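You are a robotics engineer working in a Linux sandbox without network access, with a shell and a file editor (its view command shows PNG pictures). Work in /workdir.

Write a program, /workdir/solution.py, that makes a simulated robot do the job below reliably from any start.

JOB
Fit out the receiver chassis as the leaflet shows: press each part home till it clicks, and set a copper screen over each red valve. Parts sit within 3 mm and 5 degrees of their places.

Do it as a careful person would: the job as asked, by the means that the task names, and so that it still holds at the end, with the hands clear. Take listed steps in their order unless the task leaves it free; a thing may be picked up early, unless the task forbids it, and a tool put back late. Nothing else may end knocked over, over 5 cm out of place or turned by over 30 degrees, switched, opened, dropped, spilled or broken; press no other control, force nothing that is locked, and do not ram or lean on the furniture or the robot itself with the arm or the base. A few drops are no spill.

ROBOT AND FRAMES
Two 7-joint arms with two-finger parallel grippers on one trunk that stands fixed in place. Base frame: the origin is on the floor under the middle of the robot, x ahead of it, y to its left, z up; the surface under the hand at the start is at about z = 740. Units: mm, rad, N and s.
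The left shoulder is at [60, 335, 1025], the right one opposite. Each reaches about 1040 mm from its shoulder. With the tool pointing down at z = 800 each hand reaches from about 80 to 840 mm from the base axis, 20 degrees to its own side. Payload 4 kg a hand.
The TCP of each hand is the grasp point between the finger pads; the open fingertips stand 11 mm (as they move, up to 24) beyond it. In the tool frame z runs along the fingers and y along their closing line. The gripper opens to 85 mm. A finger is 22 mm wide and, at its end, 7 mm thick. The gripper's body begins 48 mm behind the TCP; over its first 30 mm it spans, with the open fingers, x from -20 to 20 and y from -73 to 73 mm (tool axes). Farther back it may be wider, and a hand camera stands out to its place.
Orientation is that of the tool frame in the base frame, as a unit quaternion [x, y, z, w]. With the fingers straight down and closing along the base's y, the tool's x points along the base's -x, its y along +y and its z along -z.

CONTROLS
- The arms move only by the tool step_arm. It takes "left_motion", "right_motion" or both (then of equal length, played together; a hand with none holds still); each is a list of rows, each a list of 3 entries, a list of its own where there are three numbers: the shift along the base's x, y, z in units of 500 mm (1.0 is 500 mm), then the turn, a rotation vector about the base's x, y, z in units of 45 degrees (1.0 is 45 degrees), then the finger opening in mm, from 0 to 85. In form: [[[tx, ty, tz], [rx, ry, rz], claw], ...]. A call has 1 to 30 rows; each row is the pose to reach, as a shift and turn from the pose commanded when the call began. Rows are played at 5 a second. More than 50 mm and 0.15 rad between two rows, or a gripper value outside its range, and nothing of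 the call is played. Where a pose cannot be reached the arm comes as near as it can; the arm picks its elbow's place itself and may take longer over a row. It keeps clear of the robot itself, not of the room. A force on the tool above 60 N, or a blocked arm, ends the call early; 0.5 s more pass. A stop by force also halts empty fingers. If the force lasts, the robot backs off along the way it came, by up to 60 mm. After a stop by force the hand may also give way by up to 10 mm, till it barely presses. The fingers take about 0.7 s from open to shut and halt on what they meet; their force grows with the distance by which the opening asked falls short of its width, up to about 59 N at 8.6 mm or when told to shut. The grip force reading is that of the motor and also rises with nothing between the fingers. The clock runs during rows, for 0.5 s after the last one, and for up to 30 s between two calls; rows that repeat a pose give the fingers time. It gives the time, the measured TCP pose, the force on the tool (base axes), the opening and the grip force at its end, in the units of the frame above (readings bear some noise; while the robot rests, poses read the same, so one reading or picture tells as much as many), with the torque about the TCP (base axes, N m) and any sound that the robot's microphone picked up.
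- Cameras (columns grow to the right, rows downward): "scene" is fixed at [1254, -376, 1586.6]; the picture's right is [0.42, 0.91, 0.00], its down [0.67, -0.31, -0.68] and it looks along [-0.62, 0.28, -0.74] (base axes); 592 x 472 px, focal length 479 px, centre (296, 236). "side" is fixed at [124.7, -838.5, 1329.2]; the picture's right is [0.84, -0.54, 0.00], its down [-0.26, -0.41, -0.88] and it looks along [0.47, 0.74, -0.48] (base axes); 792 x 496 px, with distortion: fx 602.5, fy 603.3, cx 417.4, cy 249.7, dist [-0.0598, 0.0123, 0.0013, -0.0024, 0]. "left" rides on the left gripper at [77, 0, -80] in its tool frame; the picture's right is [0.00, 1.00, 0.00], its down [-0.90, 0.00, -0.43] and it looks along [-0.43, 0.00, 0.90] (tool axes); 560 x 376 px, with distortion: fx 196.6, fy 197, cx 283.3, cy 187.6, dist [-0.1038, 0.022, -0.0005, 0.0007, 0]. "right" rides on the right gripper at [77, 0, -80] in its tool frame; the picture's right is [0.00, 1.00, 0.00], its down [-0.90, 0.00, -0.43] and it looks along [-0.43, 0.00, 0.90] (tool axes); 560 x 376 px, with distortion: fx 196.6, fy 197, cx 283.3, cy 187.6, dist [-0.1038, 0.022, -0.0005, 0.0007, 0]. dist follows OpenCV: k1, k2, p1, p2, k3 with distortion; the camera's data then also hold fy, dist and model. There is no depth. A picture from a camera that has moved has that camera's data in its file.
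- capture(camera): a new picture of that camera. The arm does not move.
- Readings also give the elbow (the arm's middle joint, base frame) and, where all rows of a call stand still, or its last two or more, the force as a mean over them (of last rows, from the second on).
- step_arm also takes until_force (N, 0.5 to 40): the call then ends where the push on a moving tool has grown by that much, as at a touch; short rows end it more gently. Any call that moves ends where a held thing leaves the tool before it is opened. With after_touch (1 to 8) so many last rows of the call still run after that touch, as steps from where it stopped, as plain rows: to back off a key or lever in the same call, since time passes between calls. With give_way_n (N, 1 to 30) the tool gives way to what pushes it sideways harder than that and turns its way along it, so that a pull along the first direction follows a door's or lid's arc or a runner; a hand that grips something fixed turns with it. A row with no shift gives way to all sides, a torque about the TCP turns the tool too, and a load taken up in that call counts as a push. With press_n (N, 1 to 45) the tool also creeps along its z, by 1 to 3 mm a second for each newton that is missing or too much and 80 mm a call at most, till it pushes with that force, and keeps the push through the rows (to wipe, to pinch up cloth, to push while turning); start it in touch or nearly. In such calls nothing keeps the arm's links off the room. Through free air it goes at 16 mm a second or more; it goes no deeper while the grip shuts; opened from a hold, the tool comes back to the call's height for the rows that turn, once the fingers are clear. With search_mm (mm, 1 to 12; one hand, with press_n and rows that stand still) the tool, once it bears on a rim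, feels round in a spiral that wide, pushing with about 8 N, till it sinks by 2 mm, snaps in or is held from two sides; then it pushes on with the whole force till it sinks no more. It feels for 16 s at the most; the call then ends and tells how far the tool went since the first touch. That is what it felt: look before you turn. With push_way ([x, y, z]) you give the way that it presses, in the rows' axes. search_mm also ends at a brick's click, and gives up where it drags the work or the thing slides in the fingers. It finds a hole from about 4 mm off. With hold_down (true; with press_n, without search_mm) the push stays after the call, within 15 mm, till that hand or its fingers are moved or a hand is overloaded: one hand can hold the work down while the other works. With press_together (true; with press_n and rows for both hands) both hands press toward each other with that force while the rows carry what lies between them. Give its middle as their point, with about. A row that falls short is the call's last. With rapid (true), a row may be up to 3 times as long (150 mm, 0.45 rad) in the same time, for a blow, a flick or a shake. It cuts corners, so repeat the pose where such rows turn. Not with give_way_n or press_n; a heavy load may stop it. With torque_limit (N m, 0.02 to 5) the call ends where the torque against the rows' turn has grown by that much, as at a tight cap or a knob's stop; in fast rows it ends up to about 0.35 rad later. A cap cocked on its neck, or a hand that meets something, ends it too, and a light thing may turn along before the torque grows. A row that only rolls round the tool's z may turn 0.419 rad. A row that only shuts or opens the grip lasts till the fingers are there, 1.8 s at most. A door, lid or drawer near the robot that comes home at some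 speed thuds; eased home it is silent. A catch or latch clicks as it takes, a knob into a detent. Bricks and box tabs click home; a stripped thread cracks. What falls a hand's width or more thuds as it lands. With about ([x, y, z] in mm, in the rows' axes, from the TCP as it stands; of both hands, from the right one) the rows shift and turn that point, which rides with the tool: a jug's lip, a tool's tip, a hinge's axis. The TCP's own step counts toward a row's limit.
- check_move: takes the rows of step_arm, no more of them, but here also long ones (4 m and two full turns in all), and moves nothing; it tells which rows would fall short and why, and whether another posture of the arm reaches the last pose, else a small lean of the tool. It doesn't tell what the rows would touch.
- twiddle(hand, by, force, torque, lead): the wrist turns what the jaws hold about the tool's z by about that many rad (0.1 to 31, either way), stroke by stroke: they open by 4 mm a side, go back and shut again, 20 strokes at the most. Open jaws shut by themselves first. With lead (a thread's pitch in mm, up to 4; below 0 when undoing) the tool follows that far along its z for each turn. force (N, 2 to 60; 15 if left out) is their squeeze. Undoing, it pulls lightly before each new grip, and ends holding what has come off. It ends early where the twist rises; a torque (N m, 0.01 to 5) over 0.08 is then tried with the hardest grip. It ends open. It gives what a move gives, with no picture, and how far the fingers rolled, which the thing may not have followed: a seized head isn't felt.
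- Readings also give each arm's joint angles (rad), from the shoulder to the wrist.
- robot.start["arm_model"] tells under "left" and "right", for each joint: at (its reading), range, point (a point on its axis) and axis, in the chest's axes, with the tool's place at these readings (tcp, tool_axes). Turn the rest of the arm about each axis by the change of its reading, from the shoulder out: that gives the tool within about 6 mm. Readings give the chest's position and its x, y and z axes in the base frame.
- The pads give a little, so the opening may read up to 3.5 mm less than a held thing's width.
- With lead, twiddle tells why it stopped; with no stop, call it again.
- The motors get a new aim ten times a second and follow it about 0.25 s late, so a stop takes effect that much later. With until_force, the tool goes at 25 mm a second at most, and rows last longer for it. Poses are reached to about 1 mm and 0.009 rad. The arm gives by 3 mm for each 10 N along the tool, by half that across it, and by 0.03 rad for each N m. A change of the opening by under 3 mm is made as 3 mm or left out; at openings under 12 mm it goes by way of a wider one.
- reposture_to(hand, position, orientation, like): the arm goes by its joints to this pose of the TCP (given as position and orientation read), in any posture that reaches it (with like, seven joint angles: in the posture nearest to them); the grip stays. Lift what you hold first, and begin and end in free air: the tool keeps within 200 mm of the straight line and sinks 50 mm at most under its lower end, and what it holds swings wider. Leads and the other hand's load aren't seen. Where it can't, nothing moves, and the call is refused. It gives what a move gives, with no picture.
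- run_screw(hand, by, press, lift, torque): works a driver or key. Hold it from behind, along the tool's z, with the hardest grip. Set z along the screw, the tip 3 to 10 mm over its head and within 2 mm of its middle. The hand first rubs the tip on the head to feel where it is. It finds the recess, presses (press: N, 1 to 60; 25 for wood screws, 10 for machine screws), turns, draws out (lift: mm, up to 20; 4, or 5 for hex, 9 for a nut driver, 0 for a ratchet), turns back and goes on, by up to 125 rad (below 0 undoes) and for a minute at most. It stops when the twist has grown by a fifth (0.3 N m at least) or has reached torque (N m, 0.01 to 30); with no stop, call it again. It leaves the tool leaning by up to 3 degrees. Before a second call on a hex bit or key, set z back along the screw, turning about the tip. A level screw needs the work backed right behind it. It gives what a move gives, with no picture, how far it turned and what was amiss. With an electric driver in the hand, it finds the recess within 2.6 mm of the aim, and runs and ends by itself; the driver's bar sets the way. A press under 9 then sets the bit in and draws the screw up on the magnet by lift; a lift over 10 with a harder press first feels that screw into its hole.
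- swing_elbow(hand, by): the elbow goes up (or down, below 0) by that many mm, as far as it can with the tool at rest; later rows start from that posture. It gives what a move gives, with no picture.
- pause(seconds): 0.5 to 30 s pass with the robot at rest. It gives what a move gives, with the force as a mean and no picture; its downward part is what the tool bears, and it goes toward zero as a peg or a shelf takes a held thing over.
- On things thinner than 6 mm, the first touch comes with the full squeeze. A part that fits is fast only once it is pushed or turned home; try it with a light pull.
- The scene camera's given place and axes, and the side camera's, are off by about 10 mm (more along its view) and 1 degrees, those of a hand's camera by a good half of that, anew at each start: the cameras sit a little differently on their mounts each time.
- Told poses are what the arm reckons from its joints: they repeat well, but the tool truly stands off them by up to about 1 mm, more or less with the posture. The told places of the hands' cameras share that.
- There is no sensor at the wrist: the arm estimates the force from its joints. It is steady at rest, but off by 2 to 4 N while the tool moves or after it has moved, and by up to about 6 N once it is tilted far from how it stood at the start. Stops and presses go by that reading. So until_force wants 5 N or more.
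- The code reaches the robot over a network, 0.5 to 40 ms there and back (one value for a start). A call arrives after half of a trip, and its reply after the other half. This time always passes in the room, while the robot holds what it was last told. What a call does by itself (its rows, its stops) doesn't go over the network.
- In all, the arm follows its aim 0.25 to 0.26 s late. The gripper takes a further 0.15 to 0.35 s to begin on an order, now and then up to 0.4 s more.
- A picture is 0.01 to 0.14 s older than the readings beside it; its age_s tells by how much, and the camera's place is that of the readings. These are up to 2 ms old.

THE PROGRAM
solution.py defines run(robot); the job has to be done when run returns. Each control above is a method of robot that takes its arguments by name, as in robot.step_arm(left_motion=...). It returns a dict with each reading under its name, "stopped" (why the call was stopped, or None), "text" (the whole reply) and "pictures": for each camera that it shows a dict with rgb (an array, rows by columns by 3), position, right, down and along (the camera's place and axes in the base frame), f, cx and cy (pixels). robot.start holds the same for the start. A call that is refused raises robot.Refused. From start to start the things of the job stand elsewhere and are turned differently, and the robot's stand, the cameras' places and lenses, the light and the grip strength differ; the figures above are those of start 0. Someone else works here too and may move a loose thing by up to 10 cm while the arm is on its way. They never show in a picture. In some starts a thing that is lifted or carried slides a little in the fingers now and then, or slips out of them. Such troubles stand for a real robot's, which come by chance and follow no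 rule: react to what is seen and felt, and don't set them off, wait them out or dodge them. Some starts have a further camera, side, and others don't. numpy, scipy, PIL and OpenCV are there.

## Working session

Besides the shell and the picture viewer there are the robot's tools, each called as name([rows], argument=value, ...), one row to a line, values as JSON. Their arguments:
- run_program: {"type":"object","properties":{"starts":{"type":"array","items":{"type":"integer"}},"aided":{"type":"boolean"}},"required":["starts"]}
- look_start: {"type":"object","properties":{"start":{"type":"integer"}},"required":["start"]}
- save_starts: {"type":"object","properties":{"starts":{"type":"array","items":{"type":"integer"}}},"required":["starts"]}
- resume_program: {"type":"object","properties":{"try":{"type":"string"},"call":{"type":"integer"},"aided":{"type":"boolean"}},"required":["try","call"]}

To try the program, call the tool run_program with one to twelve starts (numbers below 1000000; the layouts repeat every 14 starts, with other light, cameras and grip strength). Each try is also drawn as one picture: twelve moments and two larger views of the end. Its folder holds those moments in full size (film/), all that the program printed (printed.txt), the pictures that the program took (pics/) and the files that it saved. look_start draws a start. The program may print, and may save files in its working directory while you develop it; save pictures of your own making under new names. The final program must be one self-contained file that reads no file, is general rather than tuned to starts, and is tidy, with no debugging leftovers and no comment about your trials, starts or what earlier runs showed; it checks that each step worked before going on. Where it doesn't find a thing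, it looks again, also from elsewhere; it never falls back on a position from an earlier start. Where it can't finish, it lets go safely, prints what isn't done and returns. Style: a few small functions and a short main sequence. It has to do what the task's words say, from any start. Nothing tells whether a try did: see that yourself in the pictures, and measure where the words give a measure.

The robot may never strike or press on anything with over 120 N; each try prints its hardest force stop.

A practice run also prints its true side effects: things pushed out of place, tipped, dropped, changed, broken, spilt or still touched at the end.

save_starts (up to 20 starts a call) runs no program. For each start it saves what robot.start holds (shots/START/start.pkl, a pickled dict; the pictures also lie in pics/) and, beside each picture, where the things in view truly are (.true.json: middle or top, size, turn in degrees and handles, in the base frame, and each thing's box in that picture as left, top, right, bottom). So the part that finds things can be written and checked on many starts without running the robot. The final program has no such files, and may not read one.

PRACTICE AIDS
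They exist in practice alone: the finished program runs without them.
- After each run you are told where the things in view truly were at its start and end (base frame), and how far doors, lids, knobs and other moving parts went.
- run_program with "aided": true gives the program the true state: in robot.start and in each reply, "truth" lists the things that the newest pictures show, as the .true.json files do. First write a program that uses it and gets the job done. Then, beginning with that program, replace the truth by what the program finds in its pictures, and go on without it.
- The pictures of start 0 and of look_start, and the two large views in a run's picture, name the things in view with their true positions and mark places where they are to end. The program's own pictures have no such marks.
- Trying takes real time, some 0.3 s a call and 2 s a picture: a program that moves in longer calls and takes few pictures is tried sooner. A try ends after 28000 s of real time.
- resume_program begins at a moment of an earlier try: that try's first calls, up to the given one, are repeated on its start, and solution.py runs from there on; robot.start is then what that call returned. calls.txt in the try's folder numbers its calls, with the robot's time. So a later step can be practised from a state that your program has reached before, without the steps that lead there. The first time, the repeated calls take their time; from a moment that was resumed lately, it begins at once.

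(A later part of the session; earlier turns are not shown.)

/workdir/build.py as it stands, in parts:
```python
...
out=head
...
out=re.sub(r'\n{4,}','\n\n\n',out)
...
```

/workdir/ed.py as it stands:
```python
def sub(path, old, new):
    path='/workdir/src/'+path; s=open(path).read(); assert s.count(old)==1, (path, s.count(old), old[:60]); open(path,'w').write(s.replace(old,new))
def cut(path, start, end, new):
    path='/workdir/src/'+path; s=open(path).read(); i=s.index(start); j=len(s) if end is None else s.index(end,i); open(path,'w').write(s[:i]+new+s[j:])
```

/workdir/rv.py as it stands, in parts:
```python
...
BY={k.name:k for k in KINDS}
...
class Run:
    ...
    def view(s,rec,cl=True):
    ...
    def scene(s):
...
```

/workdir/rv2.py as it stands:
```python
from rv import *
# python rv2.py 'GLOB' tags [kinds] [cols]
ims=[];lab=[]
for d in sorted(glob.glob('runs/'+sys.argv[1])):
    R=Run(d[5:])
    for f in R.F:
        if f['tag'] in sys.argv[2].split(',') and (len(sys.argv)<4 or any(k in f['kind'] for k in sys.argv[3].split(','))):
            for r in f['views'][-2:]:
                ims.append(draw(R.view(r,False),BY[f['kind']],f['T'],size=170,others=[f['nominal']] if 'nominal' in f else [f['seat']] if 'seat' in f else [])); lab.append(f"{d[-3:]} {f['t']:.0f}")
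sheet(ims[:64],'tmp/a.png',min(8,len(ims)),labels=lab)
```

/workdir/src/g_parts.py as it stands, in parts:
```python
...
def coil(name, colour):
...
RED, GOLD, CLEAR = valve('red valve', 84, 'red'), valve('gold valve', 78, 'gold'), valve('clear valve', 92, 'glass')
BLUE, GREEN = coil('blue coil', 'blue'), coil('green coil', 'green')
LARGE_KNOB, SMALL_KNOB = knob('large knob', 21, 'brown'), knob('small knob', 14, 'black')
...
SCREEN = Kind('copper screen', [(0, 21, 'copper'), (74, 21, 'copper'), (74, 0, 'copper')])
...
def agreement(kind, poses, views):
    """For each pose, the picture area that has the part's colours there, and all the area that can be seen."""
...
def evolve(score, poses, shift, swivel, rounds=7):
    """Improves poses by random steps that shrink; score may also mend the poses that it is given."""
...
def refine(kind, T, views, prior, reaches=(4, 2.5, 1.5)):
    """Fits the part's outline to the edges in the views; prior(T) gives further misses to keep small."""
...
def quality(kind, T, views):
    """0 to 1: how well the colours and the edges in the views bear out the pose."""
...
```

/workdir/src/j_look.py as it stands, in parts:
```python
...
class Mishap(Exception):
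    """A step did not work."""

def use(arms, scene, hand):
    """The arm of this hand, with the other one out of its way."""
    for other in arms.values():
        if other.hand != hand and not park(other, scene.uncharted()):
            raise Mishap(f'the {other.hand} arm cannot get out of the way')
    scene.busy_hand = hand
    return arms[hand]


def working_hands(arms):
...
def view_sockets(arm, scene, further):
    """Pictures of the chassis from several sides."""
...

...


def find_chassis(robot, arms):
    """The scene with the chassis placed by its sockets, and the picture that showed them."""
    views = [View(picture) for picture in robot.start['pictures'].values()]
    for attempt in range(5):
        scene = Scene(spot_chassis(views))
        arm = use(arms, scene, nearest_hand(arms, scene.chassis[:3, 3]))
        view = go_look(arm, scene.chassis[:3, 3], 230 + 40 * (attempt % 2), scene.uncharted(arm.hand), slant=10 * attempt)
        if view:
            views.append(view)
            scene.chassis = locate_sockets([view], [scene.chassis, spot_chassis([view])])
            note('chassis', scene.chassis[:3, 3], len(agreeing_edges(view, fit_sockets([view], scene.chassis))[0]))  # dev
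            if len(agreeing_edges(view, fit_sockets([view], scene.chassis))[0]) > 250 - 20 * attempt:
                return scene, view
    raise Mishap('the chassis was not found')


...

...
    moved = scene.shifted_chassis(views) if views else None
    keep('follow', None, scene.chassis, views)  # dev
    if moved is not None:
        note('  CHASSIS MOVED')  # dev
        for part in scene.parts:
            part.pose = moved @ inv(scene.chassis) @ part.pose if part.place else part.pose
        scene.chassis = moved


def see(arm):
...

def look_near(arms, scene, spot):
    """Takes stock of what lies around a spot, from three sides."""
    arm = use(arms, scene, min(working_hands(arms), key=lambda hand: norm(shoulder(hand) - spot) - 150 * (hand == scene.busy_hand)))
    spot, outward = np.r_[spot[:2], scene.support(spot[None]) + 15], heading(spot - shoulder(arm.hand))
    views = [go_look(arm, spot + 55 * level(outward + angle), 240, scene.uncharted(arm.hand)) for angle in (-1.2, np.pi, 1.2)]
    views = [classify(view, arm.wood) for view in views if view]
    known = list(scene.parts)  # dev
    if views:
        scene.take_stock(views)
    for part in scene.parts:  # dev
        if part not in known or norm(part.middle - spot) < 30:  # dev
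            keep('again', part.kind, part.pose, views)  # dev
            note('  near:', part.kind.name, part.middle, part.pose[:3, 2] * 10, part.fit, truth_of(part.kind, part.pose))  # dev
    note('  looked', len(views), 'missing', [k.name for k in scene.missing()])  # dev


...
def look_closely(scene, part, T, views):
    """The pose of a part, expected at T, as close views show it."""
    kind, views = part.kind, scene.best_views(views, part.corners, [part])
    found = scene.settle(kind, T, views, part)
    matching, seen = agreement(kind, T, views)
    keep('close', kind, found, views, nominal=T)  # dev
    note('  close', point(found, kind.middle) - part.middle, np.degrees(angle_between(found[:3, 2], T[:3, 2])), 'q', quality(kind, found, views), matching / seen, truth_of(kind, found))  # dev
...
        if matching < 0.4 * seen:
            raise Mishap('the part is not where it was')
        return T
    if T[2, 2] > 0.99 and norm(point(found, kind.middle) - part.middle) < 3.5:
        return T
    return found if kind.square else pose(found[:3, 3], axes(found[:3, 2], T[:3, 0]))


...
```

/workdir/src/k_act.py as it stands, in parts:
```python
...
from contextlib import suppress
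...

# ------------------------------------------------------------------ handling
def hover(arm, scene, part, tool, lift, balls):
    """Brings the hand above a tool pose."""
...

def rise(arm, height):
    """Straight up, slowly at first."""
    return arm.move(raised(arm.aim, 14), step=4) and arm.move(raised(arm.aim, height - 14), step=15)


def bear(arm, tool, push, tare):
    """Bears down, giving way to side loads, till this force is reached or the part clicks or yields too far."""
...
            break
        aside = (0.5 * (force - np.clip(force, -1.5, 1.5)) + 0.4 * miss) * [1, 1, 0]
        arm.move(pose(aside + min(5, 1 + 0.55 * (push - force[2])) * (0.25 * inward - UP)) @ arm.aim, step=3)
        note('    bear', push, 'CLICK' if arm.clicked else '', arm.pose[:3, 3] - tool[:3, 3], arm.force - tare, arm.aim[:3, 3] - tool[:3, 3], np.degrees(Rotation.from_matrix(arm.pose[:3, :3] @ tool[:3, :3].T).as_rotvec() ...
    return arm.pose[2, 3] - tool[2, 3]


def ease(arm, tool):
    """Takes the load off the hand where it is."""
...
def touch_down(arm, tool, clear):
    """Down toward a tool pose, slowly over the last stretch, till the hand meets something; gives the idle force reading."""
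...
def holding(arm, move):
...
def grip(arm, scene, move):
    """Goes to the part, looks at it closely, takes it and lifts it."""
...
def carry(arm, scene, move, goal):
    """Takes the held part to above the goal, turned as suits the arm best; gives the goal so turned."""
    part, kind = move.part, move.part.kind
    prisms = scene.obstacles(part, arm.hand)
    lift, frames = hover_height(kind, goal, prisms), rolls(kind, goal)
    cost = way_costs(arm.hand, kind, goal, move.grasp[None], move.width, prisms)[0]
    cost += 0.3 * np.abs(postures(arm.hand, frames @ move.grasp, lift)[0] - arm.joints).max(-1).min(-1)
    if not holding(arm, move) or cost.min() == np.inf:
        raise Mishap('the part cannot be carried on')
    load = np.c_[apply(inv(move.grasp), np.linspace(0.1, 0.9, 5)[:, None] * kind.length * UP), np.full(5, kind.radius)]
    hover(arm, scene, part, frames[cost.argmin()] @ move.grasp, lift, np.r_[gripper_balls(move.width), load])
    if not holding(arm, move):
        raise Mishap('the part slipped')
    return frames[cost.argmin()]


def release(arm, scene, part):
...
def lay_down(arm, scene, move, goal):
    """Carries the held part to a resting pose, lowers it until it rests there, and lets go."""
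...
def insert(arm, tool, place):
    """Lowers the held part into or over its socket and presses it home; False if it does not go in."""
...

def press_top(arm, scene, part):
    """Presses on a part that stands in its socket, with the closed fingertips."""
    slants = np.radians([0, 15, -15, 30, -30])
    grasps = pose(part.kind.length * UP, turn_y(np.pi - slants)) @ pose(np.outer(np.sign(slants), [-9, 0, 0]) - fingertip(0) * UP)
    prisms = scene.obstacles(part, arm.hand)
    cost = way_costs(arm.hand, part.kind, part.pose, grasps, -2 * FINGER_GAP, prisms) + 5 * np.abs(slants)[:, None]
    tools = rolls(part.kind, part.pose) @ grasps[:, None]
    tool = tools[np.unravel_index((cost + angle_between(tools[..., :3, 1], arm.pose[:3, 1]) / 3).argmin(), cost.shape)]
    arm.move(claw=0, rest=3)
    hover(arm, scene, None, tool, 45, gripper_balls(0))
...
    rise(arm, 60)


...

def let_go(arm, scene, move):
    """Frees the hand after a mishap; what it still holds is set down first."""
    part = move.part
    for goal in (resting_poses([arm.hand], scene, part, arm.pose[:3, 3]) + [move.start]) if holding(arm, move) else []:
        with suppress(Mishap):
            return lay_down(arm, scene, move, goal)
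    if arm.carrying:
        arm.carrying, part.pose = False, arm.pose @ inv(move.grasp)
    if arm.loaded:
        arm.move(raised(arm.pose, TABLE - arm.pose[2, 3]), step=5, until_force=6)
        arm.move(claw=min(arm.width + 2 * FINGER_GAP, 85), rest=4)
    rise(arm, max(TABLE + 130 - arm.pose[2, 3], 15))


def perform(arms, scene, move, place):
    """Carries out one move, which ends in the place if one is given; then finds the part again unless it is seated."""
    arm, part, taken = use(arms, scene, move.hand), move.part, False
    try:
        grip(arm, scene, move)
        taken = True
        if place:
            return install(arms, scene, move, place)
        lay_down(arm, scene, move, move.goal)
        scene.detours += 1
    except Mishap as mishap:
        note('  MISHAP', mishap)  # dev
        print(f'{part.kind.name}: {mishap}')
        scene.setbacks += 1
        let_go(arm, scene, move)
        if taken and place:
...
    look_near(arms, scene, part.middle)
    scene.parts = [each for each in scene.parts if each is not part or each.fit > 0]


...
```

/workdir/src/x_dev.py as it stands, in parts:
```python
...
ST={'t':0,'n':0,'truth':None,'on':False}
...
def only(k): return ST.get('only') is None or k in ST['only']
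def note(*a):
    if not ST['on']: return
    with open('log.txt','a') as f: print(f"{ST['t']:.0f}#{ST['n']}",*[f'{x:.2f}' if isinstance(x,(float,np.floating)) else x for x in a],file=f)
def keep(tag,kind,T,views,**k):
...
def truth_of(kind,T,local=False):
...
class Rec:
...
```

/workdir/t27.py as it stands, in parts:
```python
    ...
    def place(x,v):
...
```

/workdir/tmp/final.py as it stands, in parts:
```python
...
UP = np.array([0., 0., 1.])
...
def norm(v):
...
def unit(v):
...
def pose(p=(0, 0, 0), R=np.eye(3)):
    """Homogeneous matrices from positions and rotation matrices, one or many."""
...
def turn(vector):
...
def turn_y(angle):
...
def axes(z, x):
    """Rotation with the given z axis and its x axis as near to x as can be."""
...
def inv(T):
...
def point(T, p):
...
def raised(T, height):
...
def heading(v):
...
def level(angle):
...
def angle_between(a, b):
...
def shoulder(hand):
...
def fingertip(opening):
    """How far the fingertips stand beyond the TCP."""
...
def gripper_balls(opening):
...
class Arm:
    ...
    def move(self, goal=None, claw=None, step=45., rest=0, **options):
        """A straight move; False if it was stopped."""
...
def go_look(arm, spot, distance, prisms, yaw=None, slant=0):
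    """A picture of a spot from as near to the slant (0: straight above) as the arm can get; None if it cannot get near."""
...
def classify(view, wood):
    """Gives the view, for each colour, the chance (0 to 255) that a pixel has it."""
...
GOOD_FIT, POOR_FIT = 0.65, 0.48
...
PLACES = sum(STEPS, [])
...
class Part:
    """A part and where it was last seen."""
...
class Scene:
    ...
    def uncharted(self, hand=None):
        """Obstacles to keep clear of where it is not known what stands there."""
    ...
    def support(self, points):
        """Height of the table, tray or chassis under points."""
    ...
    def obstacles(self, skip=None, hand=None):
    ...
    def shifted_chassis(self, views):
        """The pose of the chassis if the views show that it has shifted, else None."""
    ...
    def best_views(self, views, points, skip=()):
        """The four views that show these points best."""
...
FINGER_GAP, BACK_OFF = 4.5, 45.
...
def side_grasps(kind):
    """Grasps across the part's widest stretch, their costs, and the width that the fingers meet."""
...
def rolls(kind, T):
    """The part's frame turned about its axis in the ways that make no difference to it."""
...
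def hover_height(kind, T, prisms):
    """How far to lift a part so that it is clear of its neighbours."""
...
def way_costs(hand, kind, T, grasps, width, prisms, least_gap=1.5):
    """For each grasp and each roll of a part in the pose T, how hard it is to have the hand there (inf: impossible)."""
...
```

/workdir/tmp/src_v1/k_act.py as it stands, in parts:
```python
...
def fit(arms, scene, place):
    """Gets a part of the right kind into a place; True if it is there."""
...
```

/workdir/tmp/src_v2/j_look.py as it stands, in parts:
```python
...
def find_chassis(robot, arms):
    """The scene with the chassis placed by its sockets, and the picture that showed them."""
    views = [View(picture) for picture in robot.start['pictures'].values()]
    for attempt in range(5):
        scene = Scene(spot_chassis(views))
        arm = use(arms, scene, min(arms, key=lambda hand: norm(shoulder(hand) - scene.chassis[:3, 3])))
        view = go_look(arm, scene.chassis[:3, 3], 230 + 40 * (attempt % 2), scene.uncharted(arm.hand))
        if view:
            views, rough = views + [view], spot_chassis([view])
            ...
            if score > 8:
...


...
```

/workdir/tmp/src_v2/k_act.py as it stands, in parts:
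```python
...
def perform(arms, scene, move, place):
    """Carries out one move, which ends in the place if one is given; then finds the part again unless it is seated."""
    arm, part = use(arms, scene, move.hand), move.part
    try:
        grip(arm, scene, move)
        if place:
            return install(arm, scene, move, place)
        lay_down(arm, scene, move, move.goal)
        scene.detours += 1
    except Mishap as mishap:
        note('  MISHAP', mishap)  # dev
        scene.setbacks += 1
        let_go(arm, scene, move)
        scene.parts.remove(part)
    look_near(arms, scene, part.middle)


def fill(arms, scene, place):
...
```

View /workdir/tmp/a.png

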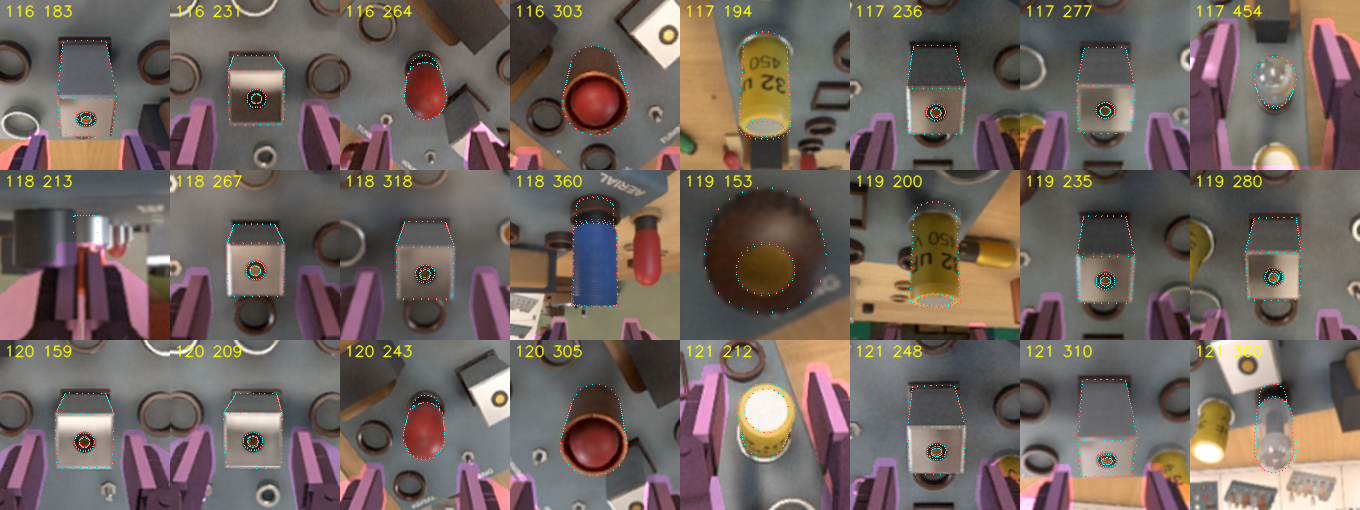

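```bash
cd /workdir && python - <<'E'
from ed import *
cut('j_look.py','''    if quality(kind, found, views) < POOR_FIT:''',None,'''    fit, shift = quality(kind, found, views), point(found, kind.middle) - part.middle
    if fit < POOR_FIT and matching > 0.4 * seen / (1 + 0.4 * scene.setbacks):
        return T
    if fit < (GOOD_FIT if norm(shift) > 5 else POOR_FIT):
        raise Mishap('the part is not where it was')
    trust = 1 if norm(shift) > 5 else 0.2 if T[2, 2] > 0.99 else 0.6 if fit > part.fit - 0.12 else 0.3
    return pose((trust - 1) * shift) @ (found if kind.square else pose(found[:3, 3], axes(found[:3, 2], T[:3, 0])))


def seat_lean(scene, part, views):
    """The angle by which a fitted part leans, and the level direction of that; notes how well the views show it there."""
    seat, kind = scene.seat(part.place), part.kind
    views = scene.best_views(views, part.corners, [part])

    def score(poses):
        poses[:, :3, 3] = seat[:3, 3]
        matching, seen = agreement(kind, poses, views)
        return matching - 0.25 * seen
    starts = [seat] + [evolve(score, seat[None], 0., np.array([0.08, 0.08, 0.]), rounds=4)] * (kind in VALVES)
    fits = [refine(kind, T, views, lambda T: (T[:3, 3] - seat[:3, 3]) * [8, 8, 4], (5, 3, 2, 1.5)) for T in starts]
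    part.fit, T = max(((quality(kind, T, views), T) for T in fits), key=lambda fit: fit[0])
    keep('seat', kind, T, views, seat=seat)  # dev
    note('  seat', len(views), 'tilt', np.degrees(T[:2, 2]), 'q', part.fit, truth_of(kind, seat))  # dev
    return T[:3, 2] * [1, 1, 0] * (kind in VALVES)
'''.replace("The angle by which a fitted part leans, and the level direction of that; notes how well the views show it there.","The way that a fitted valve leans, in radians; for any part, notes how well the views show it at its place."))
sub('g_parts.py','''BLUE, GREEN = coil(''','''VALVES = RED, GOLD, CLEAR
BLUE, GREEN = coil(''')
sub('j_look.py','''    """Looks at the sockets again and, if the chassis has shifted, moves it and its fitted parts in the scene."""
    views = view_sockets(use(arms, scene, nearest_hand(working_hands(arms), scene.chassis[:3, 3])), scene, 40)
''','''    """Looks at the sockets again and, if the chassis has shifted, moves it and its fitted parts in the scene."""
    views = view_sockets(arms[scene.busy_hand], scene, 40)
''')
sub('j_look.py','''def look_near(arms, scene, spot):
    """Takes stock of what lies around a spot, from three sides."""
    arm = use(arms, scene, min(working_hands(arms), key=lambda hand: norm(shoulder(hand) - spot) - 150 * (hand == scene.busy_hand)))
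    spot, outward = np.r_[spot[:2], scene.support(spot[None]) + 15], heading(spot - shoulder(arm.hand))
    views = [go_look(arm, spot + 55 * level(outward + angle), 240, scene.uncharted(arm.hand)) for angle in (-1.2, np.pi, 1.2)]
    views = [classify(view, arm.wood) for view in views if view]
''','''def view_spot(arm, scene, spot):
    """Pictures of a spot from three sides."""
    spot, outward = np.r_[spot[:2], scene.support(spot[None]) + 15], heading(spot - shoulder(arm.hand))
    views = [go_look(arm, spot + 55 * level(outward + angle), 240, scene.uncharted(arm.hand)) for angle in (-1.2, np.pi, 1.2)]
    return [classify(view, arm.wood) for view in views if view]


def look_near(arms, scene, spot):
    """Takes stock of what lies around a spot."""
    hand = min(working_hands(arms), key=lambda hand: norm(shoulder(hand) - spot) - 150 * (hand == scene.busy_hand))
    views = view_spot(use(arms, scene, hand), scene, spot)
''')
sub('j_look.py','''def nearest_hand(hands, spot):
    return min(hands, key=lambda hand: norm(shoulder(hand) - spot))


''','')
sub('j_look.py','''nearest_hand(arms, scene.chassis[:3, 3])''','''min(arms, key=lambda hand: norm(shoulder(hand) - scene.chassis[:3, 3]))''')
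sub('j_look.py','''def follow_chassis(arms, scene):''','''def follow_chassis(arm, scene):''')
sub('j_look.py','''view_sockets(arms[scene.busy_hand], scene, 40)''','''view_sockets(arm, scene, 40)''')
sub('j_look.py','''def use(arms, scene, hand):''','''class Misfit(Mishap):
    """A part did not go home in its socket."""


def use(arms, scene, hand):''')

cut('k_act.py','def rise(','def bear(','''def rise(arm, height):
    """Straight up, slowly at first; a part that slips out does not end the move."""
    start = arm.aim
    for _ in range(2):
        if arm.move(raised(start, 14), step=4) and arm.move(raised(start, height), step=15) or arm.loaded:
            return
        start = raised(start, max(arm.aim[2, 3] - start[2, 3] - 14, 0))


''')
cut('k_act.py','def rise(','def bear(','''def rise(arm, height):
    """Straight up, slowly at first; it goes on where a part slips out."""
    top = raised(arm.aim, height)
    if not (arm.move(raised(arm.aim, 14), step=4) and arm.move(top, step=15)) and 'left the tool' in arm.stopped:
        arm.move(top, step=10, until_force=10)


''')
sub('k_act.py','''    inward = level(heading(shoulder(arm.hand) - tool[:3, 3]))
    for _ in range(16):
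        force, miss = arm.force - tare, tool[:3, 3] - arm.pose[:3, 3]
        if arm.clicked or force[2] > push - 1 or miss[2] > 6:
            break
''','''    inward, deepest = level(heading(shoulder(arm.hand) - tool[:3, 3])), 8.
    for _ in range(16):
        force, miss = arm.force - tare, tool[:3, 3] - arm.pose[:3, 3]
        if force[2] > 20:
            deepest = min(deepest, max(miss[2], -1) + 2.5)
        if arm.clicked or force[2] > push - 1 or miss[2] > deepest:
            break
''')
cut('k_act.py','def press_top(','def let_go(','''def reach_over(arm, scene, part, grasps, opening, cost):
    """Brings the hand above a part in its socket, in the grasp and roll that suit best; gives that tool pose."""
    tools = rolls(part.kind, part.pose) @ grasps[:, None]
    cost = cost(tools) + angle_between(tools[..., :3, 1], arm.pose[:3, 1]) / 3
    cost += way_costs(arm.hand, part.kind, part.pose, grasps, opening - 2 * FINGER_GAP, scene.obstacles(part, arm.hand))
    if cost.min() == np.inf:
        raise Mishap('no room for the fingers at the socket')
    tool = tools[np.unravel_index(cost.argmin(), cost.shape)]
    arm.move(claw=opening, rest=3)
    hover(arm, scene, None, tool, hover_height(part.kind, part.pose, scene.obstacles(part)), gripper_balls(opening))
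    return tool


def slant(tools):
    return angle_between(tools[..., :3, 2], -UP)


def press_top(arm, scene, part):
    """Presses on a part that stands in its socket, with the closed fingertips."""
    slants = np.radians([0, 15, -15, 30, -30])
    grasps = pose(part.kind.length * UP, turn_y(np.pi - slants)) @ pose(np.outer(np.sign(slants), [-9, 0, 0]) - fingertip(0) * UP)
    tool = reach_over(arm, scene, part, grasps, 0., lambda tools: 5 * slant(tools))
    bear(arm, tool, 49, touch_down(arm, tool, 14))
    ease(arm, tool)
    rise(arm, hover_height(part.kind, part.pose, scene.obstacles(part)))


def straighten(arm, scene, part, lean):
    """Stands a leaning valve upright by closing the fingers on it along its lean."""
    grasps, weakness, width = side_grasps(part.kind)
    tool = reach_over(arm, scene, part, grasps, min(width + 2 * (FINGER_GAP + norm(lean) * part.kind.length), 70),
                      lambda tools: weakness[:, None] + 2 * slant(tools) + 12 * (1 - np.abs(tools[..., :3, 1] @ unit(lean))))
    if arm.move(tool, step=5, until_force=7):
        arm.move(claw=width - 13, rest=4)
        note('  straighten', arm.width, arm.pose[:3, 3] - tool[:3, 3], arm.force, tool[:3, 1] @ unit(lean), 'CLICK' if arm.clicked else '')  # dev
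    release(arm, scene, part)


def inspect(arm, scene, part):
    """Checks that a part stands in its socket and that the chassis has not shifted; straightens a valve that leans."""
    views = [see(arm)]
    if scene.shifted_chassis(views) is not None:
        follow_chassis(arm, scene)
    if norm(seat_lean(scene, part, views)) < 0.05 and part.fit > 0.35:
        return
    for _ in range(3):
        lean = seat_lean(scene, part, views + view_spot(arm, scene, part.middle))
        if part.fit < 0.25:
            raise Misfit('the part is not seen at its place')
        if norm(lean) < 0.055:
            return
        with suppress(Mishap):
            straighten(arm, scene, part, lean)
        views = [see(arm)]


def install(arm, scene, move, place):
    """Carries the held part to its place, seats it there and checks it."""
    part = move.part
    goal = carry(arm, scene, move, move.goal)
    above = arm.aim
    if not insert(arm, goal @ move.grasp, place):
        rise(arm, above[2, 3] - arm.aim[2, 3])
        raise Misfit('the part did not go in')
    spoil(arm, part, goal @ move.grasp)  # dev
    part.pose = goal
    release(arm, scene, part)
    for _ in range(2):
        if not arm.clicked and part.kind is not SCREEN:
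            press_top(arm, scene, part)
    if not arm.clicked and part.kind is not SCREEN:
        raise Misfit('the part did not click')
    part.place = place
    inspect(arm, scene, part)


''')
cut('k_act.py','''    arm, part, taken = use(''','''    part.fit = 0.
''','''    arm, part = use(arms, scene, move.hand), move.part
    try:
        grip(arm, scene, move)
        if place:
            return install(arm, scene, move, place)
        lay_down(arm, scene, move, move.goal)
        scene.detours += 1
    except Mishap as mishap:
        note('  MISHAP', mishap)  # dev
        print(f'{part.kind.name}: {mishap}')
        scene.setbacks, part.place = scene.setbacks + 1, None
        let_go(arm, scene, move)
        if isinstance(mishap, Misfit):
            follow_chassis(arm, scene)
''')
sub('k_act.py','from x_dev import only\n','from x_dev import only, spoil\n')
sub('k_act.py','''        raise Mishap('the part cannot be carried on')''','''        raise Mishap('the part slipped' if not holding(arm, move) else 'the way to its goal is barred')''')
sub('x_dev.py',"def note(*a):","""def spoil(arm,part,tool):
    from a_geometry import pose,turn,level,point
    if ST.get('spoil') and 'valve' in part.kind.name and part.kind.name not in ST['spoil']:
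        ST['spoil'].append(part.kind.name); foot=pose(point(tool@np.linalg.inv(ST['grasp']),[0,0,0]))
        arm.move(foot@pose(R=turn(0.14*level(np.array(np.random.uniform(0,6.28)))))@np.linalg.inv(foot)@arm.aim,step=2); note('  SPOILED',arm.force)
def note(*a):""")
sub('k_act.py','''    spoil(arm, part, goal @ move.grasp)  # dev''','''    spoil(arm, part, goal)  # dev''')
sub('x_dev.py',"foot=pose(point(tool@np.linalg.inv(ST['grasp']),[0,0,0]))","foot=pose(tool[:3,3])")
E
cat > solution.py <<'E'
import os
os.environ['OMP_NUM_THREADS']=os.environ['OPENBLAS_NUM_THREADS']='1'
import sys; sys.path.insert(0,'/workdir/src')
import k_act, x_dev, traceback, cv2
cv2.setNumThreads(1)
def run(robot):
    k=int(os.getcwd().split('start')[1])
    if k==124: x_dev.ST['spoil']=['']
    try: k_act.run(x_dev.Rec(robot))
    except Exception: x_dev.note(traceback.format_exc()); print('crashed')
E
export OMP_NUM_THREADS=1 OPENBLAS_NUM_THREADS=1; python build.py && python undef.py tmp/final.py | grep -v "unused local"; cat > t31.py <<'E'
from rv import *
import x_dev
for d in sorted(glob.glob('runs/012*')):
    R=Run(d[5:]); S=R.scene()
    for f in R.F:
        if f['tag']=='seat':
            k=BY[f['kind']]; p=Part(k,f['seat']); p.place=min((q for q in PLACES if q.kind is k),key=lambda q:norm(S.seat(q)[:3,3]-f['seat'][:3,3])); S.parts.append(p)
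            if k in VALVES or k is SCREEN: print(d,k.name,np.degrees(seat_lean(S,p,[R.view(r) for r in f['views']])),round(p.fit,2))
E
python t31.py
```

```text
1753 lines; longest 142
unused globals {'run'}
runs/012_start116 red valve [-0.1 -0.2  0. ] 0.85
runs/012_start116 copper screen [0. 0. 0.] 0.5
runs/012_start117 clear valve [-0.1 -2.   0. ] 0.41
runs/012_start120 red valve [-1.   0.7  0. ] 0.83
runs/012_start120 copper screen [-0. -0.  0.] 0.55
runs/012_start121 clear valve [-2.1  2.3  0. ] 0.48
```

run_program(starts=[122,123,124,125], aided=true)

```text
start 122: the program ran to its end; ended at 1330 s after 657 calls; force stops 0; side effects: none; picture: runs/013_start122/film.png
truly, at the start (base frame, mm): copper screen middle [650.0, 536.0, 777.0], turned 160.0 degrees; copper screen middle [839.0, -198.0, 761.0], turned 95.0 degrees; green coil middle [527.0, 309.0, 763.0], turned 140.0 degrees; blue coil middle [446.0, 403.0, 755.0], turned 179.0 degrees; red valve middle [426.0, 309.0, 755.0], turned 119.0 degrees; red valve middle [627.0, 300.0, 790.0], turned -90.0 degrees; gold valve middle [587.0, -169.0, 763.0], turned 0.0 degrees; clear valve middle [544.0, 552.0, 755.0], turned 146.0 degrees; clear valve middle [533.0, -461.0, 755.0], turned -26.0 degrees; square filter can middle [627.0, 375.0, 782.0], turned -90.0 degrees; square filter can middle [627.0, -275.0, 782.0], turned -90.0 degrees; smoothing capacitor middle [720.0, -409.0, 759.0], turned -145.0 degrees; smoothing capacitor middle [777.0, -377.0, 762.0], turned 0.0 degrees; large knob middle [785.0, 462.0, 756.0], turned -67.0 degrees; small knob middle [483.0, 203.0, 751.0], turned -58.0 degrees; small knob middle [461.0, 0.0, 751.0], turned -3.0 degrees
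truly, at the end (base frame, mm): copper screen middle [642.0, 139.0, 821.0], turned 114.0 degrees; copper screen middle [641.0, 20.0, 821.0], turned -82.0 degrees; green coil middle [642.0, 200.0, 818.0], turned 79.0 degrees; blue coil middle [575.0, 200.0, 818.0], turned -140.0 degrees; red valve middle [642.0, 20.0, 826.0], turned -90.0 degrees; red valve middle [642.0, 140.0, 826.0], turned -90.0 degrees; gold valve middle [642.0, -100.0, 823.0], turned -180.0 degrees; clear valve middle [707.0, -101.0, 830.0], turned 90.0 degrees; clear valve middle [707.0, 81.0, 830.0], turned -94.0 degrees; square filter can middle [642.0, -40.0, 818.0], turned -90.0 degrees; square filter can middle [642.0, 80.0, 818.0], turned -90.0 degrees; smoothing capacitor middle [707.0, 20.0, 815.0], turned -97.0 degrees; smoothing capacitor middle [707.0, -40.0, 815.0], turned -94.0 degrees; large knob middle [575.0, 128.0, 798.0], turned -155.0 degrees; small knob middle [575.0, 60.0, 798.0], turned -88.0 degrees; small knob middle [575.0, 4.0, 798.0], turned -3.0 degrees
All parts are fitted.

start 123: the program ran to its end; ended at 2788 s after 1350 calls; force stops 0; side effects: rd store1 on the floor; rd fuse on the floor; picture: runs/013_start123/film.png
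truly, at the start (base frame, mm): copper screen middle [698.0, 326.0, 785.0], turned -52.0 degrees; copper screen middle [817.0, -112.0, 777.0], turned -30.0 degrees; green coil middle [799.0, 157.0, 755.0], turned -101.0 degrees; blue coil middle [792.0, 508.0, 755.0], turned 2.0 degrees; red valve middle [765.0, 384.0, 763.0], turned 97.0 degrees; red valve middle [627.0, 300.0, 790.0], turned -90.0 degrees; gold valve middle [493.0, -143.0, 758.0], turned -178.0 degrees; clear valve middle [605.0, 536.0, 755.0], turned -168.0 degrees; clear valve middle [807.0, -199.0, 758.0], turned 0.0 degrees; square filter can middle [627.0, 375.0, 782.0], turned -90.0 degrees; square filter can middle [627.0, -275.0, 782.0], turned -90.0 degrees; smoothing capacitor middle [482.0, -202.0, 763.0], turned 63.0 degrees; smoothing capacitor middle [583.0, -272.0, 763.0], turned -23.0 degrees; large knob middle [497.0, 551.0, 751.0], turned 102.0 degrees; small knob middle [493.0, 212.0, 751.0], turned 122.0 degrees; small knob middle [464.0, -80.0, 751.0], turned -153.0 degrees
truly, at the end (base frame, mm): copper screen middle [642.0, 140.0, 821.0], turned -86.0 degrees; copper screen middle [641.0, 19.0, 821.0], turned -14.0 degrees; green coil middle [642.0, 200.0, 818.0], turned 106.0 degrees; blue coil middle [575.0, 200.0, 818.0], turned -165.0 degrees; red valve middle [642.0, 20.0, 826.0], turned 136.0 degrees; red valve middle [642.0, 140.0, 826.0], turned -104.0 degrees; gold valve middle [642.0, -101.0, 823.0], turned -30.0 degrees; clear valve middle [707.0, -100.0, 830.0], turned 168.0 degrees; clear valve middle [707.0, 80.0, 830.0], turned 107.0 degrees; square filter can middle [642.0, -40.0, 818.0], turned -90.0 degrees; square filter can middle [642.0, 80.0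, 818.0], turned 0.0 degrees; smoothing capacitor middle [707.0, 20.0, 815.0], turned 151.0 degrees; smoothing capacitor middle [340.0, -673.0, 15.0], turned -145.0 degrees; large knob middle [575.0, 128.0, 798.0], turned 89.0 degrees; small knob middle [575.0, 60.0, 798.0], turned 137.0 degrees; small knob middle [575.0, 4.0, 798.0], turned -138.0 degrees
fuse: the fingers did not close on the part
fuse: the fingers did not close on the part
fuse: the fingers did not close on the part
fuse: the fingers did not close on the part
fuse: the fingers did not close on the part
capacitor: the part slipped
capacitor: the hand did not get there
fuse: the fingers did not close on the part
fuse: the fingers did not close on the part
fuse: the fingers did not close on the part
fuse: the fingers did not close on the part
fuse: the fingers did not close on the part
fuse: the fingers did not close on the part
fuse: the fingers did not close on the part
fuse: the fingers did not close on the part
Not fitted: fuse, capacitor.

start 124: the program ran to its end; ended at 48 s after 16 calls; force stops 0; side effects: none; picture: runs/013_start124/film.png
truly, at the start (base frame, mm): copper screen middle [315.0, 807.0, 785.0], turned 154.0 degrees; copper screen middle [299.0, 417.0, 777.0], turned 139.0 degrees; green coil middle [262.0, 878.0, 763.0], turned 7.0 degrees; blue coil middle [191.0, 834.0, 763.0], turned -13.0 degrees; red valve middle [439.0, 757.0, 755.0], turned -7.0 degrees; red valve middle [217.0, 730.0, 790.0], turned -42.0 degrees; gold valve middle [679.0, 546.0, 755.0], turned -31.0 degrees; clear valve middle [14.0, 891.0, 755.0], turned -50.0 degrees; clear valve middle [508.0, 335.0, 763.0], turned -85.0 degrees; square filter can middle [161.0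, 780.0, 782.0], turned -42.0 degrees; square filter can middle [638.0, 320.0, 782.0], turned -45.0 degrees; smoothing capacitor middle [649.0, 446.0, 763.0], turned -22.0 degrees; smoothing capacitor middle [467.0, 228.0, 755.0], turned -9.0 degrees; large knob middle [218.0, 1013.0, 751.0], turned -134.0 degrees; small knob middle [151.0, 660.0, 759.0], turned -159.0 degrees; small knob middle [638.0, 118.0, 751.0], turned -14.0 degrees
truly, at the end (base frame, mm): copper screen middle [315.0, 807.0, 785.0], turned 154.0 degrees; copper screen middle [299.0, 417.0, 777.0], turned 139.0 degrees; green coil middle [262.0, 878.0, 763.0], turned 7.0 degrees; blue coil middle [191.0, 834.0, 763.0], turned -13.0 degrees; red valve middle [439.0, 757.0, 755.0], turned -7.0 degrees; red valve middle [217.0, 730.0, 790.0], turned -42.0 degrees; gold valve middle [679.0, 546.0, 755.0], turned -31.0 degrees; clear valve middle [14.0, 891.0, 755.0], turned -50.0 degrees; clear valve middle [508.0, 335.0, 763.0], turned -85.0 degrees; square filter can middle [161.0, 780.0, 782.0], turned -42.0 degrees; square filter can middle [638.0, 320.0, 782.0], turned -45.0 degrees; smoothing capacitor middle [649.0, 446.0, 763.0], turned -22.0 degrees; smoothing capacitor middle [467.0, 228.0, 755.0], turned -9.0 degrees; large knob middle [218.0, 1013.0, 751.0], turned -134.0 degrees; small knob middle [151.0, 660.0, 759.0], turned -159.0 degrees; small knob middle [638.0, 118.0, 751.0], turned -14.0 degrees
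Nothing was fitted: the chassis was not found.

start 125: the program ran to its end; ended at 1401 s after 729 calls; force stops 0; side effects: none; picture: runs/013_start125/film.png
truly, at the start (base frame, mm): copper screen middle [771.0, 350.0, 785.0], turned 141.0 degrees; copper screen middle [579.0, -141.0, 785.0], turned -72.0 degrees; green coil middle [588.0, 505.0, 763.0], turned -17.0 degrees; blue coil middle [663.0, 572.0, 758.0], turned 152.0 degrees; red valve middle [505.0, 333.0, 763.0], turned -46.0 degrees; red valve middle [645.0, 364.0, 790.0], turned -84.0 degrees; gold valve middle [749.0, -207.0, 764.0], turned -106.0 degrees; clear valve middle [495.0, 447.0, 764.0], turned 45.0 degrees; clear valve middle [803.0, -40.0, 755.0], turned -113.0 degrees; square filter can middle [638.0, 439.0, 782.0], turned -84.0 degrees; square filter can middle [638.0, -246.0, 782.0], turned -93.0 degrees; smoothing capacitor middle [487.0, -286.0, 763.0], turned 78.0 degrees; smoothing capacitor middle [776.0, -271.0, 763.0], turned 134.0 degrees; large knob middle [574.0, 435.0, 759.0], turned -169.0 degrees; small knob middle [440.0, 533.0, 751.0], turned 26.0 degrees; small knob middle [766.0, -335.0, 759.0], turned 15.0 degrees
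truly, at the end (base frame, mm): copper screen middle [642.0, 70.0, 821.0], turned 124.0 degrees; copper screen middle [642.0, 190.0, 821.0], turned -95.0 degrees; green coil middle [642.0, 250.0, 818.0], turned -104.0 degrees; blue coil middle [575.0, 250.0, 818.0], turned 93.0 degrees; red valve middle [642.0, 70.0, 826.0], turned -128.0 degrees; red valve middle [642.0, 190.0, 826.0], turned -89.0 degrees; gold valve middle [642.0, -50.0, 823.0], turned -173.0 degrees; clear valve middle [707.0, 131.0, 830.0], turned 90.0 degrees; clear valve middle [707.0, -50.0, 830.0], turned 105.0 degrees; square filter can middle [642.0, 10.0, 818.0], turned -180.0 degrees; square filter can middle [642.0, 130.0, 818.0], turned 0.0 degrees; smoothing capacitor middle [707.0, 10.0, 815.0], turned -117.0 degrees; smoothing capacitor middle [707.0, 70.0, 815.0], turned -131.0 degrees; large knob middle [575.0, 178.0, 798.0], turned 173.0 degrees; small knob middle [575.0, 110.0, 798.0], turned -82.0 degrees; small knob middle [575.0, 54.0, 798.0], turned 75.0 degrees
copper screen: the part is not where it was
clear valve: the part slipped
All parts are fitted.
```

```bash
cd /workdir
python lg.py '013_start124'; python lg.py '013_start123' 0 1000 160 | cut -c1-160
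```

```text
== runs/013_start124
19#8 chassis [514.4 377.2 784] 14
27#10 chassis [548.2 438.2 784] 23
34#12 chassis [609 -556.9 784] 22
42#14 chassis [511.4 -12.1 784] 24
48#16 chassis [516.3 37.4 784] 13
== runs/013_start123
12#4 chassis [635 49 784] 326
89#47 calibrated 11 0.32 [6.7 0.2 -0.2 -6.4 1.2 -2.6 0.3 -0.3 0.7 1.4 0.7 -0.6 0.7 0.5 -1.7 0.1 -2.8 -2.2 15.7 -0 0 0.2 -0.1 0.4 -0.5 0 2.2 -0.5 0]
89#47 explored [641.7 49.2 784] -0.10 [1, -1] True missing [] [7.8 7.2 7.6 7.8 8.2 5.9 6.8 9.1 8.1 7 6.4 6.7 6.2 9.3 8.8 8.7 6.4 8.2]
89#47 large knob left fit [496.9 550.6 751] axis [-0 -0 10] angle 0.00 [-2.5 0 27.6] 1.53
132#54 close [-0.2 0.1 -0] 0.00 q 0.96 0.97 | true [0.2 0.4 -0] tilt 0
138#57 width 40.9 [0.4 0 -0.1] [-1.9 -1 -0.8]
150#63 down [0.2 0.4 1.6] [0 -1.8 -1.8] [-1.2 0.8 1] 40.9
      6N:1.5 12N:1.4 19N:0.3! xy 0.1 0.4 side 1
159#71 chassis [0 0.2 -0] 0.30 231 238
159#71 seat 1 tilt [0.3 0.7] q 0.87 | true [0.2 0.7 0] tilt 0
159#71 small knob left fit [492.9 212.3 751.1] axis [0 -0 10] angle 0.00 [-2.5 0 29.1] 1.33
174#76 close [-0.2 0.1 -0.1] 0.00 q 0.90 0.95 | true [0.3 -0.3 -0] tilt 0
180#79 width 27.1 [0.1 -0.2 -0.3] [-0.3 -0.1 0.8]
191#85 down [-0.2 -0.2 1] [0.6 -0.2 1.8] [-0.9 -0.4 -0.6] 27.1
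      9N:0.9 13N:0.9 20N:0.8 24N:0.6 32N:-0.4! xy -0.7 0.2 side 4
202#95 chassis [-0.3 0.2 -0] 0.46 287 310
202#95 seat 1 tilt [-1 0.4] q 0.83 | true [0.3 0.7 0] tilt 0
202#95 small knob left fit [463 -79.9 751.1] axis [0 0 10] angle 0.00 [-2.5 0 29.1] 1.33
216#100 close [-0.2 -0.7 -0.1] 0.00 q 0.89 0.86 | true [1.2 0.5 -0] tilt 0
222#103 width 28.1 [0.2 -0.4 -0.2] [-0.2 -0.2 0.7]
231#108 down [0.4 -0.3 1.3] [-0.5 -0.2 2.5] [-1.3 -0.4 -0.4] 28.1
      9N:1.1 13N:1.1 18N:1. 24N:0.9 31N:0.3! xy -0.4 0.1 side 1
241#118 chassis [-0.3 -0.5 -0] 0.71 167 219
241#118 seat 1 tilt [-0.5 -0.8] q 0.82 | true [0.4 0.9 0] tilt 0
241#118 fuse right detour [698.8 -374 757] axis [-9.9 -1.7 0] angle -90.00 [-22.1 0 28.5] 5.20
281#128 close [0 -0.2 -0.1] 1.03 q 0.68 0.85
287#131 width 17.5 [0.2 -0.4 0.6] [-0.5 1.8 1.6]
299#137 STOP step_arm stopped in row 3 (right hand): the held thing left the tool [0.431, 0.908, -0.623, 1.328, 0.55, 1.08, -1.716] [0.442, 0.939, -0.6, 1.346, 
299#137 HEARD thud, thud
299#137 down [-0.2 -0.4 36] [0.2 1.3 -0.1] [0.1 1.1 0.5] 5.6
299#138 HEARD thud
301#139 HEARD thud, thud
309#147 looked 3 missing ['fuse']
331#161 everywhere; missing []
331#161 capacitor right detour [481.4 -202.2 763] axis [8.7 -4.9 -0] angle -45.00 [-14.4 0 36.9] 2.57
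366#167 close [0.2 -0.5 -0] 0.24 q 0.83 0.83 | true [0.4 0.7 0] tilt 90
372#170 width 29.0 [0.2 -0.2 0.1] [0.8 2.1 2.9]
387#178 down [0.2 -0.5 3.1] [-0.8 1.8 2.3] [-0.3 0.8 -2.8] 29.0
402#191 near: capacitor [590.6 -507.8 770.7] [-0 0 10] 0.82 | true [0.4 -0.2 0.3] tilt 0
402#191 looked 3 missing []
402#191 fuse right detour [481.9 -253.8 756.7] axis [-1.7 -7.7 -6.2] angle -90.00 [-22.1 0 16] 6.44
414#196 close [-0.1 1.3 0.2] 4.73 q 0.43 0.60
419#199 width 4.3 [-0.1 -0.7 0.2] [0.7 1.7 2.1]
421#200 MISHAP the fingers did not close on the part
429#208 near: square can [627.9 -275.8 781.3] [0 -0 10] 0.62 | true [-0.9 0.8 0.7] tilt 0
429#208 near: fuse [481.8 -253.2 756.9] [-1.8 -7.6 -6.3] 0.50
429#208 looked 3 missing []
429#208 fuse right detour [481.8 -253.2 756.9] axis [-1.8 -7.6 -6.3] angle -90.00 [-22.1 0 16] 6.55
446#213 close [0.1 0.8 0.3] 5.78 q 0.48 0.62
452#216 width 5.0 [0.2 -0.6 0] [0.4 1.2 1.6]
454#217 MISHAP the fingers did not close on the part
462#225 near: square can [627.9 -276 781.3] [0 -0 10] 0.68 | true [-0.9 1 0.7] tilt 0
462#225 near: fuse [481.8 -252.8 757] [-1.5 -7.5 -6.5] 0.54
462#225 looked 3 missing []
462#225 fuse right detour [481.8 -252.8 757] axis [-1.5 -7.5 -6.5] angle -90.00 [-22.1 0 21] 7.67
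498#230 close [1 0.5 0.2] 1.09 q 0.35 0.58
504#233 width 5.3 [-1 1 2.3] [-1.7 0.9 5.3]
506#234 MISHAP the fingers did not close on the part
516#243 near: gold valve [501.4 -132.4 755.5] [-7.6 6.5 0] 0.84 | true [0.6 0.4 0.5] tilt 90
516#243 near: square can [635.1 -277.1 781.3] [0 -0 10] 0.64 | true [-1.1 1.1 0.7] tilt 0
516#243 looked 3 missing ['fuse']
547#258 everywhere; missing ['fuse']
589#275 everywhere; missing ['fuse']
618#284 everywhere; missing ['fuse']
642#295 everywhere; missing ['fuse']
642#295 NO MOVE fuse []
670#310 everywhere; missing ['fuse']
710#327 everywhere; missing ['fuse']
737#336 everywhere; missing ['fuse']
764#347 everywhere; missing []
764#347 fuse right detour [489 -294.1 749] axis [-2.3 -9.7 -0] angle -90.00 [-22.1 0 26] 7.31
787#352 close [-0.2 -2.3 -0] 0.78 q 0.46 0.57
793#355 width 4.3 [-0.1 0.8 0.9] [-1.1 2.8 0.8]
795#356 MISHAP the fingers did not close on the part
805#365 near: square can [638.4 -276 781.3] [0 -0 10] 0.64 | true [-1.4 0 0.7] tilt 0
805#365 near: fuse [491.7 -265.8 749] [-1.4 -9.9 0] 0.60
805#365 looked 3 missing []
805#365 fuse right detour [491.7 -265.8 749] axis [-1.4 -9.9 0] angle -90.00 [-22.1 0 16] 8.42
824#370 close [-0.5 -0.4 0] 0.64 q 0.44 0.42
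830#373 width 4.3 [-0.2 0.8 0.9] [-1.9 1.7 3.7]
832#374 MISHAP the fingers did not close on the part
842#383 near: square can [638.8 -276.7 781.3] [-0 -0 10] 0.63 | true [-0.8 0.7 0.7] tilt 0
842#383 near: fuse [492.2 -269.6 749] [-1 -10 -0] 0.61
842#383 looked 3 missing []
842#383 lamp right fit [570.2 -427.2 748] axis [-5 8.7 0] angle -60.00 [-21.3 0 28.8] 5.24
883#388 close [0.6 0.6 0] 2.10 q 0.81 0.75
889#391 width 15.8 [-0.1 -0.6 -0.2] [-0.8 3.8 -0.6]
902#397 down [-0.1 0 2.5] [0.7 0.9 0.1] [0.8 1.1 0.9] 15.8
      8N:2.3 12N:1.9 19N:1.2 25N:-0.2! xy -0.2 -1. side 4
911#406 chassis [1.2 2.7 0] 3.07 46 109
937#419 chassis [-0.2 0 -0] 0.34 1363 1380
937#419 seat 1 tilt [-0 6.3] q 0.53
937#419 capacitor right fit [590.5 -508 770.8] axis [-0 0 10] angle 15.00 [-3.7 0 43.1] 0.07
957#424 close [0.4 0.2 -0] 0.00 q 0.77 0.72 | true [0 -0.2 0.3] tilt 0
963#427 width 29.7 [-0.1 -0.5 0.4] [-1.5 2.6 -1]
974#432 down [0.1 0.2 1.8] [-0.9 0.4 4.1] [-0.7 2.4 1] 29.7
      10N:1.7 12N:1.7 18N:1.4 20N:0.3! xy 0.2 0.3 side 2
983#441 chassis [-0.5 0.2 0] 0.61 206 227
983#441 seat 1 tilt [-0.5 0.2] q 0.85 | true [0.4 0.9 0.2] tilt 0
983#441 capacitor right detour [587.9 -271.3 763] axis [3.8 9.3 -0] angle -105.00 [-18.1 0 3.8] 3.63
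994#447 close [-0.3 -0.3 0] 0.25 q 0.87 0.88 | true [1.4 0.6 0] tilt 90
```

```bash
cd /workdir && ls -l --time-style=full-iso runs/013_start12*/log.txt runs/013_start12*/solution.py runs/013_start12*/film.png runs/012_start1*/log.txt runs/012_start116/solution.py| awk '{print $7,$9}'; for k in 122 123 125; do grep -c capture runs/013_start$k/calls.txt; done; sort -n tmp/mem.txt | tail -1; python lg.py '013_start123' 994 1250 160; grep -n "fuse .*detour\|fuse .*fit" runs/013_start123/log.txt | tail -9 | cut -c1-150
```

```text
14:57:14.822028123 runs/012_start116/log.txt
14:42:31.993839976 runs/012_start116/solution.py
15:03:21.286028123 runs/012_start117/log.txt
15:00:23.606028123 runs/012_start118/log.txt
14:56:09.314028123 runs/012_start119/log.txt
14:57:19.090028123 runs/012_start120/log.txt
15:00:13.426028123 runs/012_start121/log.txt
00:00:00.000000000 runs/013_start122/film.png
16:24:46.890028123 runs/013_start122/log.txt
15:17:05.959253624 runs/013_start122/solution.py
00:00:00.000000000 runs/013_start123/film.png
17:28:49.642028123 runs/013_start123/log.txt
15:16:59.797478499 runs/013_start123/solution.py
00:00:00.000000000 runs/013_start124/film.png
15:19:50.546028123 runs/013_start124/log.txt
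15:17:01.869752594 runs/013_start124/solution.py
00:00:00.000000000 runs/013_start125/film.png
16:28:41.034028123 runs/013_start125/log.txt
15:16:58.975908679 runs/013_start125/solution.py
91
349
112
1295
== runs/013_start123
994#447 close [-0.3 -0.3 0] 0.25 q 0.87 0.88 | true [1.4 0.6 0] tilt 90
1001#450 width 29.7 [0 0.4 0.2] [-0.3 2.1 0.5]
1004#452 STOP step_arm  (right hand): the held thing left the tool [-0.199, 0.756, -0.175, 1.693, -0.225, 0.627, -1.712] [-0.183, 0.63, -0.15, 1.635, -0.225, 0.
1005#453 MISHAP the part slipped
1026#466 near: capacitor [554.5 -302.3 763] [4.9 8.7 0] 0.80 | true [0.5 0.3 -0] tilt 90
1026#466 near: square can [637.8 -276.4 781.3] [0 -0 10] 0.66 | true [0.2 0.4 0.7] tilt 0
1026#466 near: fuse [494.1 -246 757] [-2.2 -9.7 0] 0.50
1026#466 looked 3 missing []
1026#466 capacitor right fit [554.5 -302.3 763] axis [4.9 8.7 0] angle -60.00 [-15.7 0 32] 3.73
1046#471 close [0.4 -0.2 -0] 0.10 q 0.89 0.90 | true [0.1 0.5 0] tilt 90
1052#474 width 29.7 [-0.2 -0.1 0.6] [-0.7 3.4 0.4]
1056#477 STOP reposture_to stopped (right hand): the held thing left the tool [0.218, 0.92, -0.113, 1.243, 0.44, 1.408, -2.564] [0.234, 0.721, -0.089, 1.539, 0.
1056#477 MISHAP the hand did not get there
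1058#478 HEARD thud
1089#493 near: fuse [492 -269.4 749] [-1.2 -9.9 -0] 0.63
1089#493 looked 3 missing ['capacitor']
1119#508 everywhere; missing ['capacitor']
1157#525 everywhere; missing ['capacitor']
1178#534 everywhere; missing ['capacitor']
1201#545 everywhere; missing ['capacitor']
1201#545 NO MOVE capacitor []
1226#560 everywhere; missing ['capacitor']
93:805#365 fuse right detour [ 491.7 -265.8  749. ] axis [-1.4 -9.9  0. ] angle -90.00 [-22.1   0.   16. ] 8.42
305:2143#1036 fuse right fit [ 492.1 -270.2  757. ] axis [  0.4 -10.    0. ] angle -30.00 [-14.8   0.   39.8] 3.24
311:2185#1056 fuse right detour [ 491.9 -261.6  749.8] axis [-2.5 -9.6  0.9] angle 90.00 [-22.1   0.   23.5] 6.56
317:2232#1075 fuse right fit [ 492.7 -267.8  757.6] axis [-0.9 -6.5  7.6] angle 15.00 [ 1.1  0.  39.8] 0.82
323:2276#1094 fuse right detour [ 492.5 -266.   749. ] axis [-1.6 -9.9  0. ] angle -90.00 [-22.1   0.   18.5] 7.41
329:2313#1112 fuse right fit [ 494.1 -305.2  755.4] axis [ 0.  -4.3  9. ] angle 15.00 [ 1.1  0.  42.3] 1.19
335:2347#1129 fuse right fit [ 494.2 -274.8  757. ] axis [ -0.7 -10.    0. ] angle -30.00 [-14.8   0.   42.3] 5.10
341:2403#1147 fuse right detour [ 494.  -272.4  757. ] axis [ -0.5 -10.    0. ] angle -90.00 [-22.1   0.   23.5] 5.34
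347:2455#1165 fuse right detour [ 494.3 -244.5  749. ] axis [-1.5 -9.9  0. ] angle -90.00 [-22.1   0.   31. ] 7.69
```

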